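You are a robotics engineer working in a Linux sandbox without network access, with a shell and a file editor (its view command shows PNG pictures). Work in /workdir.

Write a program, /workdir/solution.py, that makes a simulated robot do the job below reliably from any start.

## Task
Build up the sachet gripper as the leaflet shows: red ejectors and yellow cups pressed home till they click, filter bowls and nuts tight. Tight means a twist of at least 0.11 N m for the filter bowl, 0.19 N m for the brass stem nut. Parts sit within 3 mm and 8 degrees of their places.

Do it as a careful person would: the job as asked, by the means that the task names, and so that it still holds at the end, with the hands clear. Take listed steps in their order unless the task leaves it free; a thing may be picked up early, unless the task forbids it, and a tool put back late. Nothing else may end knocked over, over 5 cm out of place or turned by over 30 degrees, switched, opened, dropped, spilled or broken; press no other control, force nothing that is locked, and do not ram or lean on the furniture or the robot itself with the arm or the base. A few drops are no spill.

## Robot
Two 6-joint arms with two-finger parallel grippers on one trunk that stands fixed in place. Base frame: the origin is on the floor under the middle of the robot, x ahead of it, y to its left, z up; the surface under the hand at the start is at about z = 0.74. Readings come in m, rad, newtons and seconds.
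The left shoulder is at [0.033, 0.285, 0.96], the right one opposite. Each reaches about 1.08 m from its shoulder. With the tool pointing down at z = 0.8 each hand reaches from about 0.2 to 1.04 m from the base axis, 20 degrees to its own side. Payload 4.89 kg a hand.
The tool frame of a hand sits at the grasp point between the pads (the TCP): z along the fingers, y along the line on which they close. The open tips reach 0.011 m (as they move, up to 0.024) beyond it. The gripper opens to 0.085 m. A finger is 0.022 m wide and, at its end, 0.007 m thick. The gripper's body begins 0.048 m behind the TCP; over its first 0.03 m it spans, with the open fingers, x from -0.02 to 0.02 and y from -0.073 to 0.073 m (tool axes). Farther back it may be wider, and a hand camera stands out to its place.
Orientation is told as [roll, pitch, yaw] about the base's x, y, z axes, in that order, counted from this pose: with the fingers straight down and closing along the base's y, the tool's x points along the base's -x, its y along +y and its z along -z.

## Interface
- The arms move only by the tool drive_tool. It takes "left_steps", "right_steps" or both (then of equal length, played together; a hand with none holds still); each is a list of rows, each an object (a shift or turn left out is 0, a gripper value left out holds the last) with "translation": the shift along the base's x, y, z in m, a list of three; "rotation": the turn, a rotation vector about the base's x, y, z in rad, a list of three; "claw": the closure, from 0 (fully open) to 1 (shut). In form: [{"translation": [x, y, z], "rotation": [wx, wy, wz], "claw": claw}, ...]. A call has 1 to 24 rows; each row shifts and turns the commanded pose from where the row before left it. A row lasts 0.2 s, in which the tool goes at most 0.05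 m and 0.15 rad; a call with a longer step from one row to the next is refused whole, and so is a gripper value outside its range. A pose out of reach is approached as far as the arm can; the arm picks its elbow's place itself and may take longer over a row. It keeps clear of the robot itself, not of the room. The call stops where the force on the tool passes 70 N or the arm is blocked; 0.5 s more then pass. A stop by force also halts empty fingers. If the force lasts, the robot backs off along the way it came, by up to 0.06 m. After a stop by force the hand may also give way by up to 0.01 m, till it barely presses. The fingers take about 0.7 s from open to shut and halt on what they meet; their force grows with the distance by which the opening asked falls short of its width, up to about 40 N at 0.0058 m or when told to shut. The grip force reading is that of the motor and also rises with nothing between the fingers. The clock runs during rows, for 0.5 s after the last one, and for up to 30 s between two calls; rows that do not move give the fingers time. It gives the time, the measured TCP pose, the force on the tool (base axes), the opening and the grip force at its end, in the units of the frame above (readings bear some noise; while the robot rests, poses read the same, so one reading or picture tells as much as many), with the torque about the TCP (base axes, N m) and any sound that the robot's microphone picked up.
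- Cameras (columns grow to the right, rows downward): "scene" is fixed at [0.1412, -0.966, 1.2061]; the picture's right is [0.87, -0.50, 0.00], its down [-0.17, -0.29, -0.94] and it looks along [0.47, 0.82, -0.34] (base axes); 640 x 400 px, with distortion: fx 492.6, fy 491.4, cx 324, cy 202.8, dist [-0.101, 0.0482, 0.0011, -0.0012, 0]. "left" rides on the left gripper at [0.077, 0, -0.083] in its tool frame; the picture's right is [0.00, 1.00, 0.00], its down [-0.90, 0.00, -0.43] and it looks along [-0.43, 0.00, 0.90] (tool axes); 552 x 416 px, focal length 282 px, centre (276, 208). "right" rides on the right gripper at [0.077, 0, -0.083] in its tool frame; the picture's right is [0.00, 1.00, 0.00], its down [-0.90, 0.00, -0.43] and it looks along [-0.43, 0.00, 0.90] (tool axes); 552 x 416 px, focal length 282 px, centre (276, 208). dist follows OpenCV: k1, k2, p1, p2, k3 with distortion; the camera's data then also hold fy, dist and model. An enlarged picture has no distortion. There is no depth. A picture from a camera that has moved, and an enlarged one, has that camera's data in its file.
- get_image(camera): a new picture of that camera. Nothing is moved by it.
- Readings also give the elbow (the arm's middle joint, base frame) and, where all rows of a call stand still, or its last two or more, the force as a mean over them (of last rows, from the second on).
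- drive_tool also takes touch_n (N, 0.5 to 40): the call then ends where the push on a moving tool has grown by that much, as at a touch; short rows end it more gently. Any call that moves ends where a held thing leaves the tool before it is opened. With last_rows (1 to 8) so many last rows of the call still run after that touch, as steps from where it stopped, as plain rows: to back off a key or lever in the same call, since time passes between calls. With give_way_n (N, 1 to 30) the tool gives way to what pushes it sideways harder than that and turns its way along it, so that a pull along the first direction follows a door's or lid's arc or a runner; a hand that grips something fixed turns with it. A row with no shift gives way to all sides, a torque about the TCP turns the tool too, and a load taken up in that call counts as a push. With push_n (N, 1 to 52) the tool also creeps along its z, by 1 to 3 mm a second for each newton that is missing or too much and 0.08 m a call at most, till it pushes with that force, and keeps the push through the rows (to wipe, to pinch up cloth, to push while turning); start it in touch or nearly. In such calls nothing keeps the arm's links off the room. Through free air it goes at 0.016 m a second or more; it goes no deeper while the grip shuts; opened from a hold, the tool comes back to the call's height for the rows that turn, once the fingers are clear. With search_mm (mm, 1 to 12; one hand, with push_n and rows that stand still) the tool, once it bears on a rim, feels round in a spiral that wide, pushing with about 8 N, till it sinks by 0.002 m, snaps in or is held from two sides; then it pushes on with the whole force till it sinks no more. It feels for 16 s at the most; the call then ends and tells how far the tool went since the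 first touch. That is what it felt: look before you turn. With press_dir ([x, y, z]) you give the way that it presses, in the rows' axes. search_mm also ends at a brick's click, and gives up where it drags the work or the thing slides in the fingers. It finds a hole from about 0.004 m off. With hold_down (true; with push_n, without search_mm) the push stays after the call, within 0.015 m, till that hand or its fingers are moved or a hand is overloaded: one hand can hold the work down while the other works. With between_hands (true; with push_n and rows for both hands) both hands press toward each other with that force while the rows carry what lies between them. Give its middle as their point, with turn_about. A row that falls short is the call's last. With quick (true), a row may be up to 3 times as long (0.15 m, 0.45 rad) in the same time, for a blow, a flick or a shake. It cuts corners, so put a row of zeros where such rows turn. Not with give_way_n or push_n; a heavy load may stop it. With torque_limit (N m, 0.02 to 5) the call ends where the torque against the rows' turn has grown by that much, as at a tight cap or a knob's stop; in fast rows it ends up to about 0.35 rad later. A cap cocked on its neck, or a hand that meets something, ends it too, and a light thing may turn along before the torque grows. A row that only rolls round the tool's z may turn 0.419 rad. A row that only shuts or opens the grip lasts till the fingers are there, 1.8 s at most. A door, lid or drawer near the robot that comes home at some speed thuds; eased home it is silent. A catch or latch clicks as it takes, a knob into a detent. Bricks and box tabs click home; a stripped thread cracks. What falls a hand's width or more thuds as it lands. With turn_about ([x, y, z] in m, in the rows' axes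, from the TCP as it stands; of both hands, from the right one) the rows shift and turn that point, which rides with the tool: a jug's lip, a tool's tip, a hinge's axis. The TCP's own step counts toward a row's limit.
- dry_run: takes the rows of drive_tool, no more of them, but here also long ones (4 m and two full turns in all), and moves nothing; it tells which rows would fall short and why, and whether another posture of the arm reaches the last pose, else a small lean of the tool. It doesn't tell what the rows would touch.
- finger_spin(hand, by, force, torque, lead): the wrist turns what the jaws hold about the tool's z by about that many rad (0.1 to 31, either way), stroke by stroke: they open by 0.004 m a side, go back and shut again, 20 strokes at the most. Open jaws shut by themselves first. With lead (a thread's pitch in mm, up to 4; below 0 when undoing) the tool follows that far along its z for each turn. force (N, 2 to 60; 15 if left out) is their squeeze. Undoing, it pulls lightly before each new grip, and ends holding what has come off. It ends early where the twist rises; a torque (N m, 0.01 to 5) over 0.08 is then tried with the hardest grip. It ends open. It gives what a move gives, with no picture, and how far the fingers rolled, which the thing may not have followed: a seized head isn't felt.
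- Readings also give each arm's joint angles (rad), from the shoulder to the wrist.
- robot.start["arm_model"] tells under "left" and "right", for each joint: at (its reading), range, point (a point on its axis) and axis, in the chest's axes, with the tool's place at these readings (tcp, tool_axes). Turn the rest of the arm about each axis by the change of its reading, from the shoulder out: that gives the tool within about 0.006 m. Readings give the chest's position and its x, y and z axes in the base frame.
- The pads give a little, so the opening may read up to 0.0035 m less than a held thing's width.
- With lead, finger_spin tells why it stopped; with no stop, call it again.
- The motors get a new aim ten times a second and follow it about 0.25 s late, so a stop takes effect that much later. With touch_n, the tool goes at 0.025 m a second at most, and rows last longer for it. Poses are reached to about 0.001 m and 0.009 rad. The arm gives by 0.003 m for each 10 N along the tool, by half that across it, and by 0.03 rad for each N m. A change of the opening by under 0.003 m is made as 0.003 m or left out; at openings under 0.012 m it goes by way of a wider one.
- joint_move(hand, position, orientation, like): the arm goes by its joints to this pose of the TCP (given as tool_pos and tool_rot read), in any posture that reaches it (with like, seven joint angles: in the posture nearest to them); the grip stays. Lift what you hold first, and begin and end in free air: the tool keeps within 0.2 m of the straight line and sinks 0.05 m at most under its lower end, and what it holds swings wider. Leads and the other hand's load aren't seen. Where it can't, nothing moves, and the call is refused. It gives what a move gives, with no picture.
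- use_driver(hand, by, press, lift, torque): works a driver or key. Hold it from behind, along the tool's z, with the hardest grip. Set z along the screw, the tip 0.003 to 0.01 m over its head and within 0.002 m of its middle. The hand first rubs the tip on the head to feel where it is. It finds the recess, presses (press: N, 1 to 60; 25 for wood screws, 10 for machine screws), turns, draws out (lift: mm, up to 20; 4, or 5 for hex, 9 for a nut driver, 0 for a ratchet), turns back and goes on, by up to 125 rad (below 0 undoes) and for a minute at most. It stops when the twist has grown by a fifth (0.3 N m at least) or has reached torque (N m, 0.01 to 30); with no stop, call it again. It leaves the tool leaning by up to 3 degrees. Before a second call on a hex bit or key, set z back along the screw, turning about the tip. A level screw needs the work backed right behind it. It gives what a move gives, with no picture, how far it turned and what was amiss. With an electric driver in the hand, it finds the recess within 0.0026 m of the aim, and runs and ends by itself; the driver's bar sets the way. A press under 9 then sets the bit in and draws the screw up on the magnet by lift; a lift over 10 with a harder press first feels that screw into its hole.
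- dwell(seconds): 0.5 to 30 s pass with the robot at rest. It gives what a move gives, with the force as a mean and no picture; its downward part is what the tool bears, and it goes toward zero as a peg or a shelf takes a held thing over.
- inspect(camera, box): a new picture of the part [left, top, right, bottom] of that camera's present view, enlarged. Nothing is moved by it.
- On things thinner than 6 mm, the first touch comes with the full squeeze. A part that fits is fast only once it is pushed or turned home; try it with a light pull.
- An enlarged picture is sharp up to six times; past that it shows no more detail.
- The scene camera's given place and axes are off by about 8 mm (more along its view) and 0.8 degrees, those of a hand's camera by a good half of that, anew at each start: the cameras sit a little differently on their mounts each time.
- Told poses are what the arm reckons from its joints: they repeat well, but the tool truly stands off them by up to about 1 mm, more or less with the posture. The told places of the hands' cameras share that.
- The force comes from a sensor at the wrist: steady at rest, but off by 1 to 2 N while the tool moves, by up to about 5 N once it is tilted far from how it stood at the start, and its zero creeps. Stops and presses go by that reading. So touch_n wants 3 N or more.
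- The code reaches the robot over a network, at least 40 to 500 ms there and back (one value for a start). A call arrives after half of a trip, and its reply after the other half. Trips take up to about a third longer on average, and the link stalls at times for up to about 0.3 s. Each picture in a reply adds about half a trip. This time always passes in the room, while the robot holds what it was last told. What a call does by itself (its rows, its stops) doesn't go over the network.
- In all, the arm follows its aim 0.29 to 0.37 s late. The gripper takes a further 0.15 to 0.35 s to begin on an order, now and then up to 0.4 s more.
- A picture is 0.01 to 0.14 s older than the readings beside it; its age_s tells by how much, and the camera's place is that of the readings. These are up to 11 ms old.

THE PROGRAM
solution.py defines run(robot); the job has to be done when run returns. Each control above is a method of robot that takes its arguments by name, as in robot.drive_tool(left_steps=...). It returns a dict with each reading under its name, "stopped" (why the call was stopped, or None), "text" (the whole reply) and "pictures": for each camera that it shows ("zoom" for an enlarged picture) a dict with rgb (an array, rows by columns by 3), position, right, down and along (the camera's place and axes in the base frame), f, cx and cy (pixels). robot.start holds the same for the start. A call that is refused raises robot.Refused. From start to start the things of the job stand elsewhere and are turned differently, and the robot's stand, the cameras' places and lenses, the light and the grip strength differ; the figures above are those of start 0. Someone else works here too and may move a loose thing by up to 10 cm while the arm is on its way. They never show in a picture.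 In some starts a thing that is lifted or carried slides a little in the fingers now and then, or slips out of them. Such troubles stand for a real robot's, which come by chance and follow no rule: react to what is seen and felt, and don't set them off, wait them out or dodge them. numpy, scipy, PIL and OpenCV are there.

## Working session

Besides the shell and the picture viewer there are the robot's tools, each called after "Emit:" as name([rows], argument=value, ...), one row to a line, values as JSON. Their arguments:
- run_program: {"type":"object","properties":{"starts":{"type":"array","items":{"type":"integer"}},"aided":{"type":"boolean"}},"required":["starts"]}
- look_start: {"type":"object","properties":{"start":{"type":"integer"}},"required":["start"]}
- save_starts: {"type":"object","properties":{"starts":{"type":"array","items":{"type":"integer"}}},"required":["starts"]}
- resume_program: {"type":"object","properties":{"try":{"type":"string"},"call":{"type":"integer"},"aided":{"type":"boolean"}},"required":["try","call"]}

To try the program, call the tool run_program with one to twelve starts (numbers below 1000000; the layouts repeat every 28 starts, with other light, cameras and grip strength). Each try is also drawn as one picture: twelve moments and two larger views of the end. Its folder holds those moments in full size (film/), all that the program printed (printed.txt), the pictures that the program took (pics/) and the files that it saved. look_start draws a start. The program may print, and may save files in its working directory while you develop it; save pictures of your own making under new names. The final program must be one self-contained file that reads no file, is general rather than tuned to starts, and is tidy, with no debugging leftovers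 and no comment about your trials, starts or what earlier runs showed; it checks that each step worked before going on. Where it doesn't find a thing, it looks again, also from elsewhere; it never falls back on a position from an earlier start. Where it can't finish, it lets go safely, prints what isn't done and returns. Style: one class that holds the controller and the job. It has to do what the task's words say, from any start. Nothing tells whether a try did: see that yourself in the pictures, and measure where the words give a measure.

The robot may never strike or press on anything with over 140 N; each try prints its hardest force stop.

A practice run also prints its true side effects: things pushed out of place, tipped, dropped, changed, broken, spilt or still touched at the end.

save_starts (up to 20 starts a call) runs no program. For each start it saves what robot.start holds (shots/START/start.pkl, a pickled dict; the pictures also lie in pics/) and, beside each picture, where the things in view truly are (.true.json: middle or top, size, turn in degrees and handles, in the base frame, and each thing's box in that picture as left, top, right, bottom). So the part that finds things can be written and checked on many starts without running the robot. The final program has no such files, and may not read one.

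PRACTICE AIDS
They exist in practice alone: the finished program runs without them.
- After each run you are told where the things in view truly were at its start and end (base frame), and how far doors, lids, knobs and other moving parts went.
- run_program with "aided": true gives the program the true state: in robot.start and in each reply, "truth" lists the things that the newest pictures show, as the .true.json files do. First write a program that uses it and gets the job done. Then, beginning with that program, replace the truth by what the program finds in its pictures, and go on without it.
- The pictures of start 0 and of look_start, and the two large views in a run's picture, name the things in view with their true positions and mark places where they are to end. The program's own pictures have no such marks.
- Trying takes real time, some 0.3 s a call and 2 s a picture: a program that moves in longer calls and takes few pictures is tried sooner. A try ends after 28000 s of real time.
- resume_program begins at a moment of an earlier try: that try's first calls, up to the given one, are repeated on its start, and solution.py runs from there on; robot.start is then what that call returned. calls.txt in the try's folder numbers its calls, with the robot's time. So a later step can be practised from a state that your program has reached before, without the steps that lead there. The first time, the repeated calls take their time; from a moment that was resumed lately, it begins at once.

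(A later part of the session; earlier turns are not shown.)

```bash
cd /workdir; cat src/g_job.py
```

```text
    # ------------------------------------------------------- taking and carrying

    def look_at(self, hand, part):
        """Checks a part in a close picture and, if it stands, measures it again."""
        view = self.close_up(hand, self.body(part))
        if self.upright(part) and abs(self.pitch[hand]) < 0.45:
            seen = self.measure(view, part, self.hidden(view, part.foot[2]))
            self.trace("look", view, seen, seen.foot - part.foot)
            if seen.quality > 0.5 and seen.cover > 0.3 and seen.shift < 0.005:
                part.foot, part.axes = seen.foot, seen.axes
                return True
        return part.examined and not self.is_gone(view, part)

    def close_on(self, hand, part, grasp):
        """Goes down to a part and shuts the fingers; True if they hold its width."""
        before = part.axes
        if not (self.travel(hand, np.r_[grasp.ready[:2], max(HOVER, grasp.ready[2])],
                            grasp.yaw, grasp.pitch, grasp.gap)
                and not self.move(hand, grasp.ready, touch_n=8) and self.look_at(hand, part)):
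            return False
        aim = part.foot + grasp.offset
        yaw = grasp.yaw + Rotation.from_matrix(part.axes @ before.T).as_rotvec()[2]
        touched = self.move(hand, aim, yaw=yaw, step=0.01, touch_n=6)
        if np.linalg.norm(self.tcp(hand) - aim) > (0.002 if touched else 0.004):
            return False
        if touched:
            self.move(hand, self.tcp(hand) - 0.0015 * self.axes(hand)[:, 2])
        self.drive(hand, [self.claw(0)])
        least = PLATE.height - 0.001 if part.kind is PLATE else grasp.width     # it may be on edge
        if least - 0.003 < self.gap(hand) < grasp.width + 0.003:
            return True
        self.drive(hand, [self.claw(grasp.gap)])
        return False

    def pick(self, hand, part, grasp):
        """Looks at a part from above and takes it in the fingers; False if that failed."""
        self.travel(hand, self.within_reach(hand, np.r_[part.foot[:2], HOVER + 0.01]), grasp.yaw,
                    gap=OPEN)
        part.worth = 0.0
        self.note(self.photograph(hand))
        part.doubt |= part.worth == 0 and not part.examined
        if part.doubt or not any(other is part for other in self.loose):
            return False
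        grasp = self.plan_grasp(hand, part)
        self.trace("grasp", hand, part, grasp)
        if grasp is None:
            return False
        if not self.close_on(hand, part, grasp):
            self.withdraw(hand)
            part.doubt = True
            part.tried.append(grasp)
            return False
        self.forget(part)
        on_edge = self.gap(hand) < grasp.width - 0.003
        lean = 0.0 if grasp.lean is None and (on_edge or not self.upright(part)) else grasp.lean
        at, axes, part = self.tcp(hand), self.axes(hand), self.squared(part)
        foot = (part.foot - at) @ axes - [0, (self.middle(part) - at) @ axes[:, 1], 0]
        swings = np.linalg.norm(self.body(part) - at, axis=1).max()
        self.load = SimpleNamespace(
            hand=hand, kind=part.kind, foot=foot, axes=axes.T @ part.axes, on_edge=on_edge,
            width=PLATE.height - 0.001 if on_edge else self.gap(hand), lean=lean,
            level=CLEAR + (foot[2] if lean is None else swings), clicked=False, tare=0.0)
        shift = self.way_out(hand, part)
        if shift.any():
            self.move(hand, at + 0.002 * UP, at + 0.002 * UP + shift, step=0.005, touch_n=10)
        return True

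    def lift(self):
        """Raises the load, off the block with no more than a light pull; False if it holds fast."""
        hand = self.load.hand
        gently = {"touch_n": 15} if self.height() > -0.02 else {}
        return not self.move(hand, np.r_[self.tcp(hand)[:2], self.load.level], step=0.03, **gently)

    def way_out(self, hand, part):
        """The shift that brings a part, and the fingers on it, out from under the block's edge."""
        pads = np.array(list(product((-PAD, PAD), (-1, 1), self.tip(0) - np.array([0, 0.03]))))
        pads[:, 1] *= self.gap(hand) / 2 + 0.008
        points = np.vstack([self.shell(part), pads @ self.axes(hand).T + self.tcp(hand)])
        points = points[points[:, 2] < DECK - 0.005]
        if self.block_distance(hand, points).min(initial=1) > 0.004:
            return np.zeros(3)
        others = KDTree(self.shell(self.fixtures(hand)[1], *self.loose)[:, :2])
        shifts = [length * self.turn(angle)[:, 0] for length in np.arange(0.005, 0.1, 0.005)
                  for angle in np.arange(16) * np.pi / 8]
        return min((shift for shift in shifts
                    if self.block_distance(hand, points + shift).min() > 0.005),
                   key=lambda shift: np.linalg.norm(shift) + 10 * sum(
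                       max(0.003 - others.query((points + share * shift)[:, :2])[0].min(), 0)
                       for share in (0.5, 1)), default=np.zeros(3))

    def carried(self):
        """The load's foot."""
        return self.tcp(self.load.hand) + self.axes(self.load.hand) @ self.load.foot

    def hand_for(self, foot, yaw):
        """The TCP that puts the load's foot there, at the tool's present pitch."""
        return foot - self.turn(yaw, self.pitch[self.load.hand]) @ DOWN @ self.load.foot

    def bring(self, foot, yaw, **options):
        return self.move(self.load.hand, self.hand_for(foot, yaw), yaw=yaw, **options)

    def carry(self, foot, yaw, pitch=0.0):
        """Takes the load to above a place; True if it got there."""
        point = foot - self.turn(yaw, pitch) @ DOWN @ self.load.foot
        return self.travel(self.load.hand, np.r_[point[:2], self.load.level], yaw, pitch)

    def let_go(self):
        load, self.load = self.load, None
        self.drive(load.hand, [self.claw(max(load.width, self.gap(load.hand)) + 0.01)])
        self.withdraw(load.hand)

    def tip_over(self):
        """Lets go of a plate that stands on edge on the bench, and pushes it over with a finger."""
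        hand, self.load = self.load.hand, None
        self.drive(hand, [self.claw(0.04)])
        at = np.r_[self.tcp(hand)[:2], BENCH + 0.028 + self.tip(0.04)]
        self.move(hand, at, at + 0.035 * self.axes(hand)[:, 1], step=0.005, touch_n=6)
        self.withdraw(hand)

    def leave(self, part):
        """Lets go of the load about where that part is, to have a good look at it later."""
        self.let_go()
        part.doubt, part.sure = True, 1.0
        self.loose.append(part)

    def withdraw(self, hand):
        """Backs out from under whatever of the block may be overhead, then rises."""
        at, along = self.tcp(hand), self.axes(hand)[:, 2]
        if self.pitch[hand] and at[2] < DECK + 0.025 and self.block_distance(hand, at) < 0.05:
            self.move(hand, at + along * (DECK + 0.025 - at[2]) / along[2], step=0.03)
        if at[2] < HOVER:
            self.move(hand, np.r_[self.tcp(hand)[:2], HOVER])

    def set_down(self, index):
        """Puts the load on a free spot of the bench, the better way up, to be taken afresh."""
        load = self.load
        pitch = load.lean or 0.0
        part, yaw = self.plan_rest(index, pitch)
        self.trace("rest", part, yaw, pitch)
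        aside = load.on_edge * PLATE.radius * self.turn(yaw)[:, 1]
        self.carry(part.foot - aside, yaw, pitch)
        self.bring(part.foot - aside + (0.008 + load.on_edge * PLATE.radius) * UP, yaw, touch_n=6)
        self.bring(part.foot - aside - 0.005 * UP, yaw, step=0.002, touch_n=3.5)
        part.foot[:2] = (self.carried() + aside)[:2]
        if load.on_edge:
            self.tip_over()
        else:
            self.let_go()
        part = self.righted(part)
        part.sure, part.examined = 1.0, part.kind is PLATE
        part.doubt |= load.on_edge
        self.loose.append(part)

    def drag(self, part):
        """Draws a part along under the shut fingertips; False if there is no way to."""
        hand = self.nearer_hand(self.middle(part))
        way = None if part.kind is PLATE else self.plan_drag(hand, part)
        self.trace("drag", hand, part, way, way and way.shift)
        if way is None:
            return False
        if (self.travel(hand, np.r_[way.tcp[:2], HOVER], way.yaw, gap=0)
                and not self.move(hand, way.tcp + 0.006 * UP, touch_n=6)):
            self.move(hand, way.tcp - 0.004 * UP, step=0.002, touch_n=4)
            self.move(hand, self.tcp(hand) + way.shift, step=0.003, push_n=7, touch_n=15)
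            part.foot = part.foot + 0.7 * way.shift
        self.withdraw(hand)
        part.doubt, part.tried = True, []
        part.drawn.append(way.angle)
        return True

    # ------------------------------------------------------------------ fitting

    def height(self):
        """The load's foot above the deck."""
        return self.carried()[2] - DECK

    def press(self, force, rows, **options):
        self.drive(self.load.hand, [{}] * rows, push_n=force, **options)

    def enter(self, place, yaw):
        """Lowers the load into or onto its counterpart, feeling for the way where it bears."""
        kind = self.load.kind
        snaps = kind.rest > kind.seat and not kind.lead
        above = np.r_[place[:2], DECK + kind.entry + 0.005]
        if self.bring(above, yaw, touch_n=5):
            return False
        if np.linalg.norm(self.carried()[:2] - place[:2]) > 0.0005:
            self.bring(above, yaw)
        # What stays a little high after feeling round has slid down in the fingers.
        leeways = (-0.001, -0.001, 0.004) if snaps else (0.002, 0.006, 0.006)
        for width, leeway in zip((0, 3, 5), leeways):
            if width:
                self.press(9, 3, search_mm=width)
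                place = self.carried()
            self.bring(np.r_[place[:2], DECK + kind.rest - 0.004], yaw, step=0.005, touch_n=4)
            if snaps:
                self.press(12, 6)
            self.trace("enter", kind.name, round(self.height() - kind.rest, 4))
            if self.height() < kind.rest + leeway:
                return True
        return False

    def snap_home(self):
        for force in (27, 32, 38):
            if not self.load.clicked:
                self.press(force, 8)
        self.trace("snap", self.load.clicked, round(self.height() - self.load.kind.seat, 4))
        return self.load.clicked

    def is_tight(self):
        """Turns the load on in small steps till the twist, read at rest, is well over its due."""
        load = self.load
        for _ in range(16):
            self.drive(load.hand, [{"rotation": [0, 0, -0.035]}, {}, {}])
            self.trace("twist", load.kind.name, self.twist(load.hand) - load.tare)
            if self.twist(load.hand) - load.tare > load.kind.torque + 0.06:
                return True
        return False

    def screw_home(self, place, begun=0.0):
        """Runs the load down its thread in long strokes, then tightens it slowly.

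        begun is how far it is down already.  If it jams on the way or never gets tight,
        it is unscrewed again.
        """
        hand, kind = self.load.hand, self.load.kind
        width, grip = 2 * kind.radius, self.tcp(hand)[2] - self.carried()[2]
        free_run = (kind.rest - kind.seat) / kind.lead * 2 * np.pi
        top = self.heading(hand, place) + WRIST

        def stroke(yaw, angle, turned, gap, step=0.41, **options):
            """Grips afresh at that yaw and turns; gives how far, and whether the torque rose."""
            self.roll(hand, yaw - self.yaw(hand), 0.41, [self.claw(width + 0.008)])
            self.load.tare = self.twist(hand)
            level = DECK + kind.rest - kind.lead * np.clip(turned, 0, free_run) / (2 * np.pi)
            square = Rotation.from_matrix(self.turn(yaw) @ DOWN @ self.axes(hand).T)
            shift = np.r_[place[:2], level + grip] - self.tcp(hand)
            self.drive(hand, [{"translation": shift.tolist(),
                               "rotation": square.as_rotvec().tolist()}, self.claw(gap)])
            stopped = self.roll(hand, -angle, step, **options)
            return turned + yaw - self.yaw(hand), "torque" in (stopped or "")

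        turned, tight = max(begun, 0) / kind.lead * 2 * np.pi, False
        for _ in range(int(free_run / (2 * WRIST)) + 5):
            pushing = {"push_n": 4} if turned == 0 else {}
            turned, seated = stroke(top, 2 * WRIST, turned, width - 0.0035,
                                    torque_limit=0.08, **pushing)
            self.trace("stroke", round(turned, 2), round(free_run, 2))
            if seated:
                turned, firm = stroke(min(self.yaw(hand) + 2, top), 1.4, turned, 0, 0.06,
                                      torque_limit=kind.torque + 0.12)
                tight = firm and self.is_tight()
                if tight:
                    break
        if tight and turned > free_run - 2 * np.pi:
            return True
        turned = min(turned, free_run)
        for _ in range(int(turned / (2 * WRIST)) + 2):
            turned, _ = stroke(top - 2 * WRIST, -2 * WRIST, turned, 0)
        return False

    def deliver(self, index):
        """Makes the load fast at its station or, failing that, puts it down for another try."""
        hand, kind = self.load.hand, self.load.kind
        goal = self.station(hand, kind, index)
        yaw = self.plan_fitting(goal) if self.load.lean is None else None
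        if yaw is None:
            self.set_down(index)
        elif (self.carry(goal.foot, yaw) and self.enter(goal.foot, yaw)
              and (self.screw_home(goal.foot) if kind.lead
                   else kind.rest == kind.seat or self.snap_home())):
            self.let_go()
            view = self.close_up(hand, self.body(goal))
            seen = self.measure(view, goal, self.fingers(view))
            self.trace("fitted", view, seen, seen.foot - goal.foot)
            if seen.cover > 0.35:
                self.done.append((kind, index))
            else:
                self.search(kind, goal.foot)
        else:
            self.misses[hand, kind, index] += 1
            if self.lift():
                self.set_down(index)
            else:
                self.leave(goal)

    # ------------------------------------------------------------------ the job

    def missing(self, kind):
        return [index for index in ((0,) if kind is PLATE else (-1, 0, 1))
                if (kind, index) not in self.done]

    def viewpoints(self, near):
        """Places and yaws to look from: round a point, under the block's edge, over the bench."""
        site = self.site("right")
        for yaw in () if near is None else (0.0, 2.1, -2.1):
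            yield np.r_[near[:2], 1.03], yaw
        sweep = [site[:2] + offset for offset in ((0.1, 0), (0.1, 0.3), (-0.18, 0.3), (-0.18, 0),
                                                  (-0.18, -0.35), (0.1, -0.35))]
        for spot in sweep:
            yield np.r_[spot, 1.05], 0.0
        for x, y in ((0.16, -0.14), (0, -0.25), (-0.18, -0.08), (-0.18, 0.08), (0, 0.25),
                     (0.16, 0.14)):
            yield self.on_block(site, [x, y, HOVER - DECK]), site[2] + np.arctan2(-y / 2, -x)
        for yaw, spot in product((1.57, -1.57), sweep):
            yield np.r_[spot, 1.0], yaw

    def search(self, kind, near=None):
        """Looks round till one more part of that kind is found; False if none is."""
        rejected = [np.zeros(3)]
        for point, yaw in self.viewpoints(near):
            hand = self.nearer_hand(point)
            self.travel(hand, self.within_reach(hand, point), yaw, gap=OPEN)
            view = self.photograph(hand)
            self.note(view)
            guesses = [part for part in self.parts(kind) if part.doubt] + sorted(
                self.strays(view, kind), key=lambda part: -part.sure)
            self.trace("guesses", view.id, *guesses)
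            for guess in guesses[:3]:
                point = self.middle(guess)
                if np.linalg.norm((rejected - point)[:, :2], axis=1).min() > 0.015:
                    if self.examine(guess):
                        return True
                    rejected.append(point)
        return False

    def landed(self, part):
        """The open station at which a loose part stands, or None."""
        for index in self.missing(part.kind) if self.upright(part) and not part.doubt else ():
            goal = self.station("right", part.kind, index)
            if np.linalg.norm((goal.foot - part.foot)[:2]) < 0.003:
                return index
        return None

    def count_seated(self, kind):
        """Takes a part with no thread that was found right down on its seat as fitted."""
        for part in () if kind.lead else self.parts(kind):
            index = self.landed(part)
            if index is not None and part.foot[2] < DECK + kind.seat + 0.003:
                self.forget(part)
                self.done.append((kind, index))

    def finish_stuck(self, part):
        """A load that will not lift is screwed home if it has caught on its thread."""
        kind, index = part.kind, self.landed(part)
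        if kind.lead and index is not None and self.screw_home(
                self.station(self.load.hand, kind, index).foot, kind.rest - self.height()):
            self.let_go()
            self.done.append((kind, index))
        else:
            self.leave(part)

    def fetch(self, hand, part, grasp):
        """Takes a part and lifts it; True if it then hangs in the fingers."""
        if not self.pick(hand, part, grasp):
            return False
        if self.lift():
            return True
        self.finish_stuck(part)
        return False

    def make_room(self, part, grasp):
        """For a part that is hard to take: puts a neighbour away or, failing that, drags it clear.

        False if the grasp is to be tried as it is.
        """
        cramped = grasp is None or grasp.cramped
        other = self.blocker(part) if cramped else None
        self.trace("blocker", cramped, other)
        if other is None:
            return (grasp is None or len(part.tried) >= (1 if cramped else 2)) and self.drag(part)
        if other.doubt:
            self.examine(other)
        else:
            _, index, hand, grasp = self.choose([other], [0])
            if self.fetch(hand, other, grasp):
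                self.set_down(index)
        return True

    def advance(self, kind):
        """One move toward having all parts of that kind fitted."""
        parts = self.parts(kind)[:len(self.missing(kind))]
        if not parts:
            if not (self.search(kind) or self.search(kind)):
                raise self.GiveUp(f"no further {kind.name} was found")
        elif parts[-1].doubt:
            self.examine(next(part for part in parts if part.doubt))
        else:
            part, index, hand, grasp = self.choose(parts, self.missing(kind))
            try:
                if not self.make_room(part, grasp):
                    part.doubt = grasp is None
                    if grasp and self.fetch(hand, part, grasp):
                        self.deliver(index)
            except self.Dropped:
                self.trace("dropped")
                lost, near = self.load.kind, self.carried()
                self.let_go()
                self.search(lost, near)
        self.count_seated(kind)

    def retire(self):
        """Lowers what is still held till it bears, lets it go, and takes the arm away."""
        if self.load is not None:
            hand, sink = self.load.hand, self.carried()[2] - BENCH
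            with suppress(self.Dropped):
                self.move(hand, self.tcp(hand) - sink * UP, touch_n=4)
            self.let_go()
        if self.active is not None:
            self.withdraw(self.active)
            self.park(self.active)

    def run(self):
        try:
            self.survey()
            for kind in STEPS:
                fruitless = 0
                while self.missing(kind):
                    count = len(self.done)
                    self.advance(kind)
                    fruitless = 0 if len(self.done) > count else fruitless + 1
                    if fruitless > 36:
                        raise self.GiveUp(f"a {kind.name} could not be fitted")
        except (self.GiveUp, self.robot.Refused) as reason:
            print(f"Stopped: {reason}. Not fitted:", ", ".join(
                f"{len(self.missing(kind))} x {kind.name}" for kind in STEPS if self.missing(kind)))
        with suppress(self.robot.Refused):
            self.retire()


def run(robot):
    SachetGripperJob(robot).run()
```

```bash
cd /workdir; cat src/e_parts.py src/e_stray.py
```

```text
    # ----------------------------------------------------------- standing parts

    def outlines(self, view, things, grow=0.002):
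        size = self.pixel_size(view, np.r_[view.tcp[:2], DECK])
        return self.silhouette(view, map(self.body, things), int(np.ceil(grow / size)))

    def hidden(self, view, level=BENCH):
        """Where something may stand between the camera and a part on that level."""
        return self.fingers(view, 2) | self.outlines(view, [
            thing for thing in self.fixtures(view.hand)
            if thing.foot[2] + thing.kind.height > level + 0.008])

    @staticmethod
    def cell(points):
        """Where points lie on the map of the bench, as pixels."""
        return (np.asarray(points)[..., :2] - CELLS[0, 0]) / CELL

    def map_bench(self, view):
        """Marks where the bench shows: greenish in shade too, unlike all that lies on it."""
        self.colours(view)
        bench = ((view.green > 1.03) & (view.vivid < 0.35) & (view.bright > 0.12)
                 & (view.bright < 1.3) & ~self.hidden(view) & ~self.fingers(view, 10))
        points = np.dstack([CELLS, np.full(self.bare.shape, BENCH + 0.008)])
        self.bare |= self.sample(np.float32(bench), self.project(view, points)) > 0.99

    def in_work_area(self, hand, points):
        """On the bench, before the leaflet, and short of the other kit to the right."""
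        _, labels, stats, _ = cv2.connectedComponentsWithStats(np.uint8(self.bare))
        cells = cv2.findNonZero(np.uint8(labels == stats[1:, 4].argmax() + 1))
        bench = cv2.fillConvexPoly(np.zeros(labels.shape, np.float32), cv2.convexHull(cells), 1)
        inside = self.sample(bench, self.cell(points)) > 0.5
        if len(self.leaflet):
            inside &= points[..., 0] < np.interp(points[..., 1], *self.leaflet.T[::-1], 9, 9)
        return inside & (points[..., 1] > self.site(hand)[1] - 0.55)

    def measure(self, view, part, hidden, span=0.004):
        """Fits a part's outline near its place; says also how well the part fills it."""
        kind = part.kind
        pose, score, shapes = self.sliding(part), self.score(view, kind), self.shapes(kind)
        slack = [0.01, 0.01, 0.1] if kind is PLATE else [0.01, 0.01]
        shift, quality = self.fit(view, score, shapes, pose, slack, hidden, span)
        foot, axes = pose(shift)
        solid = shapes[0][0] @ axes.T + foot
        pixel = self.pixel_size(view, foot)
        inner = self.silhouette(view, [solid])
        near, far = (self.silhouette(view, [solid], int(d / pixel) + k)
                     for d, k in ((0.001, 1), (0.003, 3)))
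        area = cv2.contourArea(cv2.convexHull(self.project(view, solid).astype(np.float32)))
        within, ring = score[inner & ~hidden] > 0.35, far & ~near & ~hidden
        return SimpleNamespace(
            kind=kind, foot=foot, axes=axes, quality=quality, pixel=pixel, mask=near,
            shift=np.linalg.norm(shift[:2]), shown=min(within.size / max(area, 1), 1),
            cover=within.sum() / max(within.size, 1),
            spill=np.sum(score[ring] > 0.45) / max(ring.sum(), 1),
            free=np.sum(view.bench[ring]) / max(ring.sum(), 1))

    def plate_guess(self, view, mask):
        """Centre line of the green patch; along it, the shift at which the holes agree."""
        points = self.on_level(view, np.argwhere(mask)[:, ::-1], BENCH + PLATE_REST + PLATE.height)
        middle = points.mean(0)
        way = np.linalg.eigh(np.cov(points.T))[1][:, 2]
        axes = self.turn(np.arctan2(way[1], way[0]))
        along, across, _ = ((points - middle) @ axes).T
        shift = min(np.arange(-0.1, 0.1, 0.001), key=lambda s: (
            np.mean(np.abs(along - s) > PLATE.length)
            + 10 * np.mean(np.hypot(self.wrap(along - s, PITCH), across) < 0.004)))
        return self.thing(PLATE, middle + axes @ [shift, 0, -PLATE.height], axes)

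    def detect(self, view, kind, hidden, allowed):
        """The parts of one kind that stand on the bench in this picture."""
        score, layer = self.score(view, kind), kind.layers[0]
        mask = (score > (0.6 if kind is FILTER else 0.45)) & ~hidden & allowed
        found = []
        count, labels, stats, middles = cv2.connectedComponentsWithStats(np.uint8(mask))
        for label in range(1, count):
            pixel = self.pixel_size(view, self.on_level(view, middles[label], BENCH + kind.height))
            disc = np.pi * (kind.radius / pixel) ** 2
            blob = labels == label if 0.3 * disc < stats[label, 4] < 20 * disc else None
            for _ in range(3):
                if blob is None or blob.sum() < (2 if kind is PLATE else 0.3) * disc:
                    break
                if kind is PLATE:
                    guesses = [self.plate_guess(view, blob)]
                else:
                    filled = cv2.GaussianBlur(score * blob, (0, 0), 0.8 * kind.radius / pixel)
                    peak = np.unravel_index(filled.argmax(), filled.shape)[::-1]
                    guesses = [self.thing(kind, self.on_level(view, peak, BENCH + up) - up * UP)
                               for up in ((layer.low + kind.height) / 2, kind.height)]
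                seen = max((self.measure(view, guess, hidden, 0.006) for guess in guesses),
                           key=lambda seen: seen.quality + seen.cover)
                blob = blob & ~seen.mask
                seen.sure = (seen.quality * seen.shown * min(seen.cover / 0.7, 1)
                             * (1 - seen.spill) * min(seen.free / 0.5, 1))
                self.trace("candidate", view, seen)
                if (seen.sure > 0.45 and seen.cover > 0.3 and seen.spill < 0.35
                        and self.in_work_area(view.hand, seen.foot[None])[0]
                        and all(np.linalg.norm(seen.foot - other.foot) > 1.8 * kind.radius
                                for other in found)):
                    found.append(seen)
        return found

    def is_gone(self, view, part):
        """Whether the part's place is in plain view and lacks its colour."""
        spot = self.silhouette(view, [self.shapes(part.kind)[0][0] @ part.axes.T + part.foot], 2)
        return (spot.any() and not spot[[0, -1]].any() and not spot[:, [0, -1]].any()
                and np.mean(self.hidden(view, self.body(part)[:, 2].min())[spot]) < 0.1
                and np.mean(self.score(view, part.kind)[spot] > 0.4) < 0.04)

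    def note(self, view, first=False):
        """Brings the loose parts up to date with a wide picture.

        After the first look round, a part that is new or has moved is in doubt.
        """
        self.map_bench(view)
        hidden = self.hidden(view)
        self.loose = [part for part in self.loose if not self.is_gone(view, part)]
        allowed = (self.in_work_area(view.hand, self.ground(view, BENCH + 0.02))
                   & ~self.outlines(view, [part for part in self.loose if part.examined]))
        for kind in (PLATE, BOWL, EJECTOR, SLEEVE, CUP, NUT, FILTER):
            known = [part for part in self.parts(kind) if not part.examined]
            for seen in self.detect(view, kind, hidden, allowed):
                allowed &= ~seen.mask
                apart = [np.linalg.norm((part.foot - seen.foot)[:2]) for part in known]
                if min(apart, default=9) < (1 if kind is PLATE else 0.015):
                    part = known.pop(np.argmin(apart))
                else:
                    part = self.thing(kind, seen.foot)
                    self.loose.append(part)
                part.doubt |= not first and min(apart, default=9) > 0.008
                worth = seen.sure ** 2 / seen.pixel
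                if worth > 0.5 * part.worth:
                    part.foot, part.axes, part.sure, part.worth = (
                        seen.foot, seen.axes, seen.sure, worth)
                if kind is not PLATE and not part.doubt:
                    self.bare |= np.linalg.norm(CELLS - part.foot[:2], axis=-1) < kind.radius + 0.01

    def parts(self, kind):
        """The loose parts of a kind, the surest first."""
        return sorted((part for part in self.loose if part.kind is kind),
                      key=lambda part: (part.doubt, -part.sure))

    def forget(self, part):
        self.loose = [other for other in self.loose if other is not part]

    def find_leaflet(self, views):
        """Finds the line on which the leaflet stands behind the block."""
        foot = {}
        for view in map(self.colours, views):
            ground = self.ground(view)
            offset = self.in_block(self.site(view.hand), ground)
            paper = ((view.bright > 1.2) & (view.vivid < 0.2) & ~self.hidden(view)
                     & (offset[..., 0] > 0.1) & (np.abs(offset[..., 1]) < 0.35))
            _, labels, stats, _ = cv2.connectedComponentsWithStats(np.uint8(paper))
            for label in np.flatnonzero(stats[1:, 4] > 400) + 1:
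                x, y, _ = ground[labels == label].T
                for strip in np.unique(np.round(y / 0.01)) if np.ptp(y) > 0.09 else ():
                    nearest = x[np.round(y / 0.01) == strip].min()
                    foot[strip * 0.01] = min(nearest, foot.get(strip * 0.01, 9))
        if len(foot) > 8:
            y, x = np.array(sorted(foot.items())).T
            slope, level = max(((s, c) for s in np.arange(-0.3, 0.3, 0.02) for c in x - s * y),
                               key=lambda line: np.sum(np.abs(x - np.polyval(line, y)) < 0.005))
            on = y[np.abs(x - slope * y - level) < 0.008]
            y = np.arange(on.min() - 0.005, on.max() + 0.01, 0.005)
            self.leaflet = np.c_[slope * y + level, y]

    def survey(self):
        """Finds the block, trues both cameras on it, and lists what is on the bench."""
        views = [self.view(hand, self.robot.start["pictures"][hand]) for hand in SIDE]
        for hand, spots in (("left", ((0.72, 0.24), (0.38, 0.24))),
                            ("right", ((0.38, -0.36), (0.72, -0.36), (0.58, -0.1)))):
            for spot in spots:
                self.travel(hand, [*spot, 1.07], 0.0, gap=OPEN)
                views.append(self.photograph(hand))
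        self.balance(views)
        further = product((0.45, 0.68), (-0.25, 0.0))
        seen = [self.spot_block(view) for view in views]
        while all(site is None for site in seen):
            spot = next(further, None)
            if spot is None:
                raise self.GiveUp("the block was not found")
            self.travel("right", [*spot, 1.0], 0.0)
            seen.append(self.spot_block(self.photograph("right")))
        self.sites["right"] = next(site for site in reversed(seen) if site is not None)
        for hand in ("right", "left"):
            self.calibrate(hand, views)
        self.find_leaflet(views)
        self.bare |= self.block_distance("right", CELLS) < 0.008
        for view in views:
            self.map_bench(view)
        for view in views:
            self.note(view, first=True)
        for kind in STEPS:
            for part in self.parts(kind)[len(self.missing(kind)):]:
                part.doubt = True

    # ------------------------------------------------------------- fallen parts

    def evidence(self, view, colour):
        """What each pixel says for (above 0) or against an unknown part of that colour.

        Gives two pictures: for a part that is lower than the deck, and for one above it.
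        """
        block, *things = self.fixtures(view.hand) + [p for p in self.loose if not p.doubt]
        cover = self.outlines(view, [block], 0.001)
        gain = np.clip(self.paint(view, colour), 0, 1) - 0.4
        for low in (True, False):
            group = [thing for thing in things if (self.middle(thing)[2] < DECK - 0.01) == low]
            alike = [thing for thing in group if thing.kind in (PEDESTAL, FLANGE) and colour in (
                "blue", "clear") or any(layer.colour == colour for layer in thing.kind.layers)]
            shown = ~cover if low else True
            gain[self.outlines(view, group, 0.001) & shown & (gain < 0)] = 0
            gain[self.outlines(view, alike) & shown] = 0
        plain = ~self.fingers(view, 4) & self.in_work_area(view.hand, self.ground(view))
        gain *= plain * (1 if colour in HUES else 0.5)
        return np.where(cover, 0, gain), gain

    def strays(self, view, kind):
        """Guesses at parts where a kind's colour shows with nothing known to account for it."""
        gain = self.evidence(view, kind.layers[0].colour)[1]
        mask = cv2.morphologyEx(np.uint8(gain > 0.1), cv2.MORPH_OPEN, np.ones((3, 3)))
        _, _, stats, middles = cv2.connectedComponentsWithStats(mask)
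        full = 2 * kind.radius * max(2 * kind.length, kind.height, 2 * kind.radius)
        found = []
        for count, pixel in zip(stats[1:, 4], middles[1:]):
            point = self.on_level(view, pixel, DECK + kind.radius)
            if self.block_distance(view.hand, point) > 0.005:
                point = self.on_level(view, pixel, BENCH + kind.radius)
            share = count * self.pixel_size(view, point) ** 2 / full
            if 0.12 < share < 2.5:
                found.append(self.thing(kind, point - UP * kind.height / 2, doubt=True))
                found[-1].sure = min(share, 1 / share)
        return found

    def look_round(self, hand, part):
        """Close pictures of a part's place from three sides; by the block, from outside."""
        point = self.middle(part)
        local = self.in_block(self.site(hand), point)
        if point[2] < DECK and self.block_distance(hand, point) < 0.035:
            outside = np.abs(local) - [BLOCK.radius, BLOCK.length]
            inward = -np.sign(local) * np.exp(outside / 0.01)
            ways = [(self.site(hand)[2] + np.arctan2(inward[1], inward[0]) + roll, 0.12)
                    for roll in (-1.0, 0.0, 1.0)]
        else:
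            ways = [(self.heading(hand, point) + roll, 0.06) for roll in (-2.0, 0.0, 2.0)]
        middle = self.heading(hand, point)
        ways = sorted((middle + self.wrap(yaw - middle), back) for yaw, back in ways)
        views = []
        for yaw, back in ways if self.yaw(hand) < middle else ways[::-1]:
            spot = np.r_[point[:2], HOVER + 0.03] - back * self.turn(yaw)[:, 0]
            self.travel(hand, self.within_reach(hand, spot), yaw, gap=OPEN)
            views.append(self.close_up(hand, self.prism(0.055 + part.kind.length, -0.02, 0.03)
                                       + point))
        return views

    def agreement(self, views, gains, kind, centre, axes, grow=0.0):
        """The evidence within a part's layers, and how much of it there is either way.

        centre is that of the first layer.
        """
        main, last = kind.layers[0], kind.layers[-1]
        foot = centre - axes[:, 2] * (main.low + main.high) / 2
        solids = [self.prism(radius + grow, low - grow * (low == 0),
                             high + grow * (high == kind.height), kind.length) @ axes.T + foot
                  for _, radius, low, high in kind.layers]
        sums = np.zeros(2)
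        for view, layers in zip(views, gains):
            outlines = [self.project(view, solid) for solid in solids]
            frame = view.rgb.shape[1::-1]
            x, y = corner = np.clip(np.min(outlines, (0, 1)), 0, frame).astype(int)
            right, bottom = np.clip(np.max(outlines, (0, 1)) + 2, corner, frame).astype(int)
            labels = np.zeros((bottom - y + 1, right - x + 1), np.uint8)
            nearer = (self.camera(view)[0] - centre) @ axes[:, 2] * (last.low - main.low) > 0
            for number in range(len(solids))[::1 if nearer and last.colour != "clear" else -1]:
                hull = cv2.convexHull(np.int32(np.clip(outlines[number] - corner, -2e3, 2e3) * 16))
                cv2.fillConvexPoly(labels, hull, number + 1, shift=4)
            for number, gain in enumerate(layers, 1):
                values = gain[int(centre[2] > DECK)][y:bottom, x:right][labels[:-1, :-1] == number]
                sums += values.sum(), np.abs(values).sum()
        return sums

    def likeliest_spot(self, views, gains, part):
        """The point near a part's place at which its main colour shows in all pictures."""
        kind, point = part.kind, self.middle(part)
        size = max(kind.radius, kind.length / 3)
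        span = np.arange(-1, 1, size / (0.15 + 1.5 * kind.length)) * (0.05 + kind.length / 2)
        points = np.array(list(product(point[0] + span, point[1] + span,
                                       np.arange(BENCH + 0.004, DECK + 0.1, 0.004))))
        votes = 0
        for view, layers in zip(views, gains):
            blur = 0.6 * size / self.pixel_size(view, point)
            low, high = (self.sample(cv2.GaussianBlur(np.maximum(gain, 0), (0, 0), blur),
                                     self.project(view, points)) for gain in layers[0])
            votes += np.sqrt(np.nan_to_num(np.where(points[:, 2] > DECK, high, low)))
        return points[np.argmax(votes)]

    def settle(self, views, gains, kind, pose, freedom, step, rounds=150):
        """Improves a pose by the numbered freedoms: shifts, then turns, on the base's axes."""
        def changed(parameters):
            change = np.zeros(6)
            change[list(freedom)] = step * parameters
            turn = cv2.Rodrigues(change[3:] / max(kind.length, 0.015))[0]
            return pose[0] + change[:3], turn @ pose[1]

        simplex = np.eye(len(freedom) + 1, len(freedom), -1)
        best = minimize(lambda p: -self.agreement(views, gains, kind, *changed(p))[0], simplex[0],
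                        method="Nelder-Mead",
                        options={"initial_simplex": simplex, "maxfev": rounds, "xatol": 0.02})
        return -best.fun, changed(best.x)

    def shows_collar(self, views, centre):
        """Whether a nut's upper face has the step of its collar."""
        radii, angles = np.meshgrid(np.arange(0.0072, 0.0108, 0.0003), np.arange(48) * np.pi / 24)
        spokes = np.dstack([radii * np.cos(angles), radii * np.sin(angles), 0 * radii + 0.006])
        steps = []
        for view in views:
            pixels = self.project(view, spokes + centre)
            brass = self.sample(cv2.blur(self.paint(view, "brass"), (5, 5)), pixels) > 0.3
            shades = self.sample(np.log(view.rgb.mean(-1) + 5), pixels)
            steps += list(np.ptp(shades[brass.all(1)], 1))
        return len(steps) > 10 and np.median(steps) > 0.11

    def resting_poses(self, kind, centre, axes):
        """Poses near that one with the part square, on a known level or not, and their freedoms."""
        lift = (kind.layers[0].low + kind.layers[0].high) / 2
        levels = [BENCH, DECK] + [DECK + PLATE.seat + PLATE.height] * ((PLATE, 0) in self.done)
        rises = {0: lift}
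        if kind is PLATE:
            levels = [BENCH, BENCH + PLATE_REST]
        else:
            rises.update({np.pi / 2: kind.radius, -np.pi / 2: kind.radius,
                          np.pi: kind.height - lift})
        for pitch, rise in rises.items():
            square = self.turn(np.arctan2(*axes[1::-1, 0 if kind is PLATE else 2]), pitch)
            level = min(levels, key=lambda level: abs(level + rise - centre[2]))
            yield (np.r_[centre[:2], level + rise], square), (0, 1, 5)
            yield (centre, square), (0, 1, 2, 5)

    def locate(self, views, part):
        """The foot and axes that agree best with several pictures; None if no such part shows.

        A pose with fewer freedoms is preferred where it does nearly as well.
        """
        kind, main = part.kind, part.kind.layers[0]
        gains = [[self.evidence(view, layer.colour) for layer in kind.layers] for view in views]
        size = max(kind.radius, kind.length / 3)
        if kind is PLATE:
            seeds = [self.turn(yaw) for yaw in np.arange(8) * np.pi / 8]
        else:
            seeds = [self.turn(0, 0), self.turn(0, np.pi)] + [
                self.turn(yaw, np.pi / 2) for yaw in np.arange(8) * np.pi / 4]
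        spot = self.likeliest_spot(views, gains, part)
        fits = [self.settle(views, gains, kind, (spot, axes), range(6), size / 2)
                for axes in seeds]
        if kind is PLATE:       # it may have rolled, as far as onto its edge
            spot, axes = max(fits, key=lambda fit: fit[0])[1]
            fits += [self.settle(views, gains, kind, (spot, axes @ roll), range(6), size / 4)
                     for roll in Rotation.from_euler("x", [[-0.8], [0.8], [1.6]]).as_matrix()]
        for keep, step in ((4, 0.3), (3, -0.15), (2, 0.08)):
            fits = [self.settle(views, gains, kind, pose, range(6), step * size, 250)
                    for _, pose in sorted(fits, key=lambda fit: -fit[0])[:keep]]
        total, free = max(fits, key=lambda fit: fit[0])
        leeway = 0.015 if kind is PLATE else 0.07 if kind in (BOWL, NUT, CUP) else 0.03
        fits = [(total * (1 - leeway), free)]
        for pose, freedom in self.resting_poses(kind, *free):
            total, pose = self.settle(views, gains, kind, pose, freedom, 0.002)
            fits.append((total * (1 - leeway / 2 * (2 in freedom)), pose))
        centre, axes = max(fits, key=lambda fit: fit[0])[1]
        if kind is NUT and abs(axes[2, 2]) > 0.7:
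            sense = -1 if self.shows_collar(views, centre) else 1
            centre, axes = max(fits, key=lambda fit: fit[0] * (sense * fit[1][1][2, 2] > 0.7))[1]
        inside = self.agreement(views, gains, kind, centre, axes)
        around = self.agreement(views, gains, kind, centre, axes, 0.003 + kind.length / 20) - inside
        seen = inside[0] * self.pixel_size(views[1], centre) ** 2 / (np.pi * kind.radius ** 2)
        filled, spilt = (total / max(weight, 1) for total, weight in (inside, around))
        self.trace("locate", kind.name, seen, filled, spilt)
        if len(kind.layers) == 1 and axes[2, 2] < 0:    # both ends are alike
            axes = axes * [1, -1, -1]
        foot = centre - axes[:, 2] * (main.low + main.high) / 2
        if (seen < 0.25 or filled < 0.4 or filled - spilt < 1.2
                or self.is_glare(views[0].hand, self.thing(kind, foot, axes))):
            return None
        return foot, axes

    def is_glare(self, hand, part):
        """Glare on the deck looks like a filter element that is partly sunk into the block."""
        points = self.body(part)
        return part.kind is FILTER and np.any((self.block_distance(hand, points) == 0)
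                                              & (np.abs(points[:, 2] - DECK + 0.011) < 0.008))

    def examine(self, part):
        """Settles whether a part in doubt is there, and how it lies."""
        point = self.middle(part)
        hand = self.nearer_hand(point)
        self.forget(part)
        for _ in range(2):
            pose = self.locate(self.look_round(hand, part), part)
            if pose is None:
                return False
            part.foot, part.axes = pose
            if np.linalg.norm(self.middle(part) - point) < 0.03:
                break
        part.doubt, part.examined, part.sure = False, True, 1.0
        self.loose.append(part)
        self.trace("examined", part, part.axes[:, 2])
        return True
```

```bash
cd /workdir; ls runs | tail -30; cat lg3.sh; cat dev.py; cat x_deck.py; cat ed.py
```

```text
026_start27
027_start179
028_start171
029_start168
030_start170
031_start172
032_start200
032_start201
032_start202
032_start203
032_start204
032_start205
032_start206
032_start207
032_start208
032_start209
032_start210
032_start211
034_start200
034_start201
034_start202
034_start203
034_start204
034_start205
034_start206
034_start207
034_start208
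034_start209
034_start210
034_start211
#!/bin/bash
awk -F'[][ ]' -v a=$2 -v b=$3 '$2>=a && $2<=b' runs/$1/log.txt | grep -v "guesses\|\] locate\|\] stroke\|\] twist\|blocker False" | grep "touch_n': 6\|n=1  .*g=0.0[0-3]\|\] [a-zA-Z]" | sed "s/kind=//g; s/doubt=False sure=1.0//g; s/  */ /g; s/(right hand)//; s/(left hand)//; s/: the force on the tool changed.*/ TOUCH/; s/F=\[[^]]*\] Mz=[^ ]*//" | cut -c1-170


# ---- practice-only tracing ----
import pickle, time, traceback
np.set_printoptions(precision=4, suppress=True, linewidth=200)
class Spy:
    def __init__(s, robot, say):
        s.r = robot; s.start = robot.start; s.Refused = robot.Refused; s.say = say; s.n = 0
    def __getattr__(s, name):
        def f(**k):
            r = getattr(s.r, name)(**k); s.n += 1
            if 'time' in r:
                h = 'left' if 'left_steps' in k or k.get('hand') == 'left' else 'right'
                o = {a: b for a, b in k.items() if not a.endswith('_steps')}
                extra = [l for l in r['text'].split('\n') if not l.startswith(('time', 'left_', 'right_', 'chest', 'left joints', 'right joints'))]
                s.say(f"  . {h[0]} n={len(k.get(h+'_steps',[]))} {o or ''} p={r[h+'_tool_pos']} r={r[h+'_tool_rot']} F={r[h+'_wrist_force']} Mz={r[h+'_moment'][2]} g={r[h+'_finger_gap']}/{r[h+'_gripper_force']} {'; '.join(extra)[:230]}")
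            return r
        return f
class Dev(SachetGripperJob):
    def __init__(s, robot):
        s.out = open('log.txt', 'w'); s.saved = []; s.t0 = time.time()
        super().__init__(Spy(robot, s.say))
    def say(s, t):
        s.out.write(f"[{s.robot.n} {s.state['time']:.0f}s] {t}\n"); s.out.flush()
    def view(s, hand, picture):
        v = super().view(hand, picture); v.id = None
        if picture is not s.robot.start['pictures'][hand] or s.robot.n == 0:
            v.id = len(s.saved)
            s.saved.append(dict(hand=hand, n=s.robot.n, png=cv2.imencode('.jpg', picture['rgb'], [1, 97])[1], pic={k: x for k, x in picture.items() if k != 'rgb'},
                                tcp=v.tcp, axes=v.axes, gap=v.gap, done=[(STEPS.index(k), i) for k, i in s.done], tags=[],
                                loose=[dict(vars(p), kind=STEPS.index(p.kind), tried=[]) for p in s.loose]))
        return v
    def trace(s, tag, *a):
        if tag == 'candidate': return
        def show(x):
            if isinstance(x, SimpleNamespace):
                if hasattr(x, 'rgb'): return f'v{x.id}'
                return '{' + ' '.join(f"{k}={v.name if k=='kind' else np.round(v,4) if isinstance(v,(float,np.ndarray)) else v}" for k, v in vars(x).items()
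                                      if k in ('kind', 'foot', 'quality', 'cover', 'spill', 'shown', 'sure', 'cost', 'room', 'yaw', 'pitch', 'gap', 'lean', 'doubt')) + '}'
            return str(np.round(x, 4) if isinstance(x, float) else x)
        if a and isinstance(a[0], SimpleNamespace) and hasattr(a[0], 'rgb') and a[0].id is not None:
            o = a[1]
            s.saved[a[0].id]['tags'].append(dict(tag=tag, kind=STEPS.index(o.kind), foot=o.foot.copy(), axes=o.axes.copy(), rest=a[2:]))
        s.say(tag + ' ' + ' '.join(show(x) for x in a))
    def survey(s):
        super().survey()
        s.say('loose ' + '; '.join(f"{p.kind.name[:9]} {p.foot[:2].round(3)} {p.sure:.2f}" for p in s.loose))
        s.say(f'leaflet {s.leaflet[[0,-1]].ravel() if len(s.leaflet) else None}')
def run(robot):
    j = Dev(robot)
    try: TEST(j)
    except Exception: j.say(traceback.format_exc()); print('CRASH')
    j.say(f'real {time.time()-j.t0:.0f}')
    pickle.dump(dict(views=j.saved, mount=j.mount, tint=j.tint, sites=j.sites, leaflet=j.leaflet, bare=j.bare), open('views.pkl', 'wb'))
    print('done', len(j.done))
def TEST(j): j.run()
NM={'ejector cartridge':EJECTOR,'filter element':FILTER,'filter bowl':BOWL,'spacer sleeve':SLEEVE,'backing plate':PLATE,'brass stem nut':NUT,'bellows cup':CUP}
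def tell(j,tag,kind):
    t=j.robot.r.get_image(camera=j.active or 'right').get('truth') or []
    if isinstance(t,dict): t=t.get('things',t)
    site=j.site('right')
    j.say(f"{tag} {kind.name}: "+' '.join(f"{np.round(np.r_[j.in_block(site,x['centre']),x['centre'][2]-DECK],3)}/{x.get('tilt')}" for x in t if NM.get(x['name']) is kind and np.linalg.norm(np.array(x['centre'][:2])-site[:2])<0.14))
class Lifted(Exception): pass
def TEST(j):
    j.survey()
    rng=np.random.default_rng(int(abs(j.robot.start['left_tool_pos'][0])*1e6)+SEED)
    def fit(kind):
        for _ in range(14):
            if j.missing(kind): j.advance(kind)
        return not j.missing(kind)
    deliver=j.deliver
    def held(kind,rounds):
        def catch(index):
            if kind is PLATE and j.load.lean is not None: return deliver(index)
            raise Lifted
        j.deliver=catch
        try:
            for r in range(rounds):
                if not j.missing(kind): return -1
                j.advance(kind)
        except Lifted: return r+1
        except j.GiveUp as e: j.say(f'GIVEUP {e}')
        finally: j.deliver=deliver
        return 0
    def drops(kind,count):
        r=held(kind,8)
        for k in range(count):
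            if r<=0: return r<0
            hand=j.load.hand; site=j.site(hand)
            if kind is PLATE:
                spot=j.on_block(site,[rng.uniform(-0.04,0.01),rng.uniform(-0.03,0.03),0]); yaw=j.plan_fitting(j.station(hand,PLATE,0))
                if yaw is None: break
                yaw+=rng.normal()*0.05
            else:
                spot=j.on_block(site,[rng.uniform(-0.022,0.03),rng.uniform(-0.085,0.085),0]); yaw=j.yaw(hand)
            try:
                j.load.level=CLEAR+0.022 if kind is not PLATE else j.load.level
                j.carry(spot,yaw)
            except j.Dropped: pass
            near=j.carried(); j.let_go(); j.robot.r.dwell(seconds=1.5)
            tell(j,'DROP',kind); j.search(kind,near)
            r=held(kind,12); j.say(f'RESULT {kind.name} {r}')
            if r==0: tell(j,'STUCK',kind)
        if r>0:
            try: deliver(j.missing(kind)[0])
            except j.Dropped:
                near=j.carried(); j.let_go(); j.search(kind,near)
        return r!=0
    try:
        fit(EJECTOR); j.done+=[(FILTER,i) for i in (-1,0,1)]
        j.screw_home=lambda *a:True
        fit(BOWL)
        (drops(SLEEVE,1) and fit(SLEEVE) and drops(PLATE,2) and fit(PLATE) and drops(NUT,6))
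    except j.GiveUp as e: j.say(f'GIVEUP {e}')
    j.retire()
SEED=0
def edit(name,*pairs):
    p='/workdir/src/'+name if '/' not in name else name; s=open(p).read()
    for a,b in zip(pairs[::2],pairs[1::2]):
        assert s.count(a)==1,(s.count(a),a)
        s=s.replace(a,b)
    open(p,'w').write(s)
```

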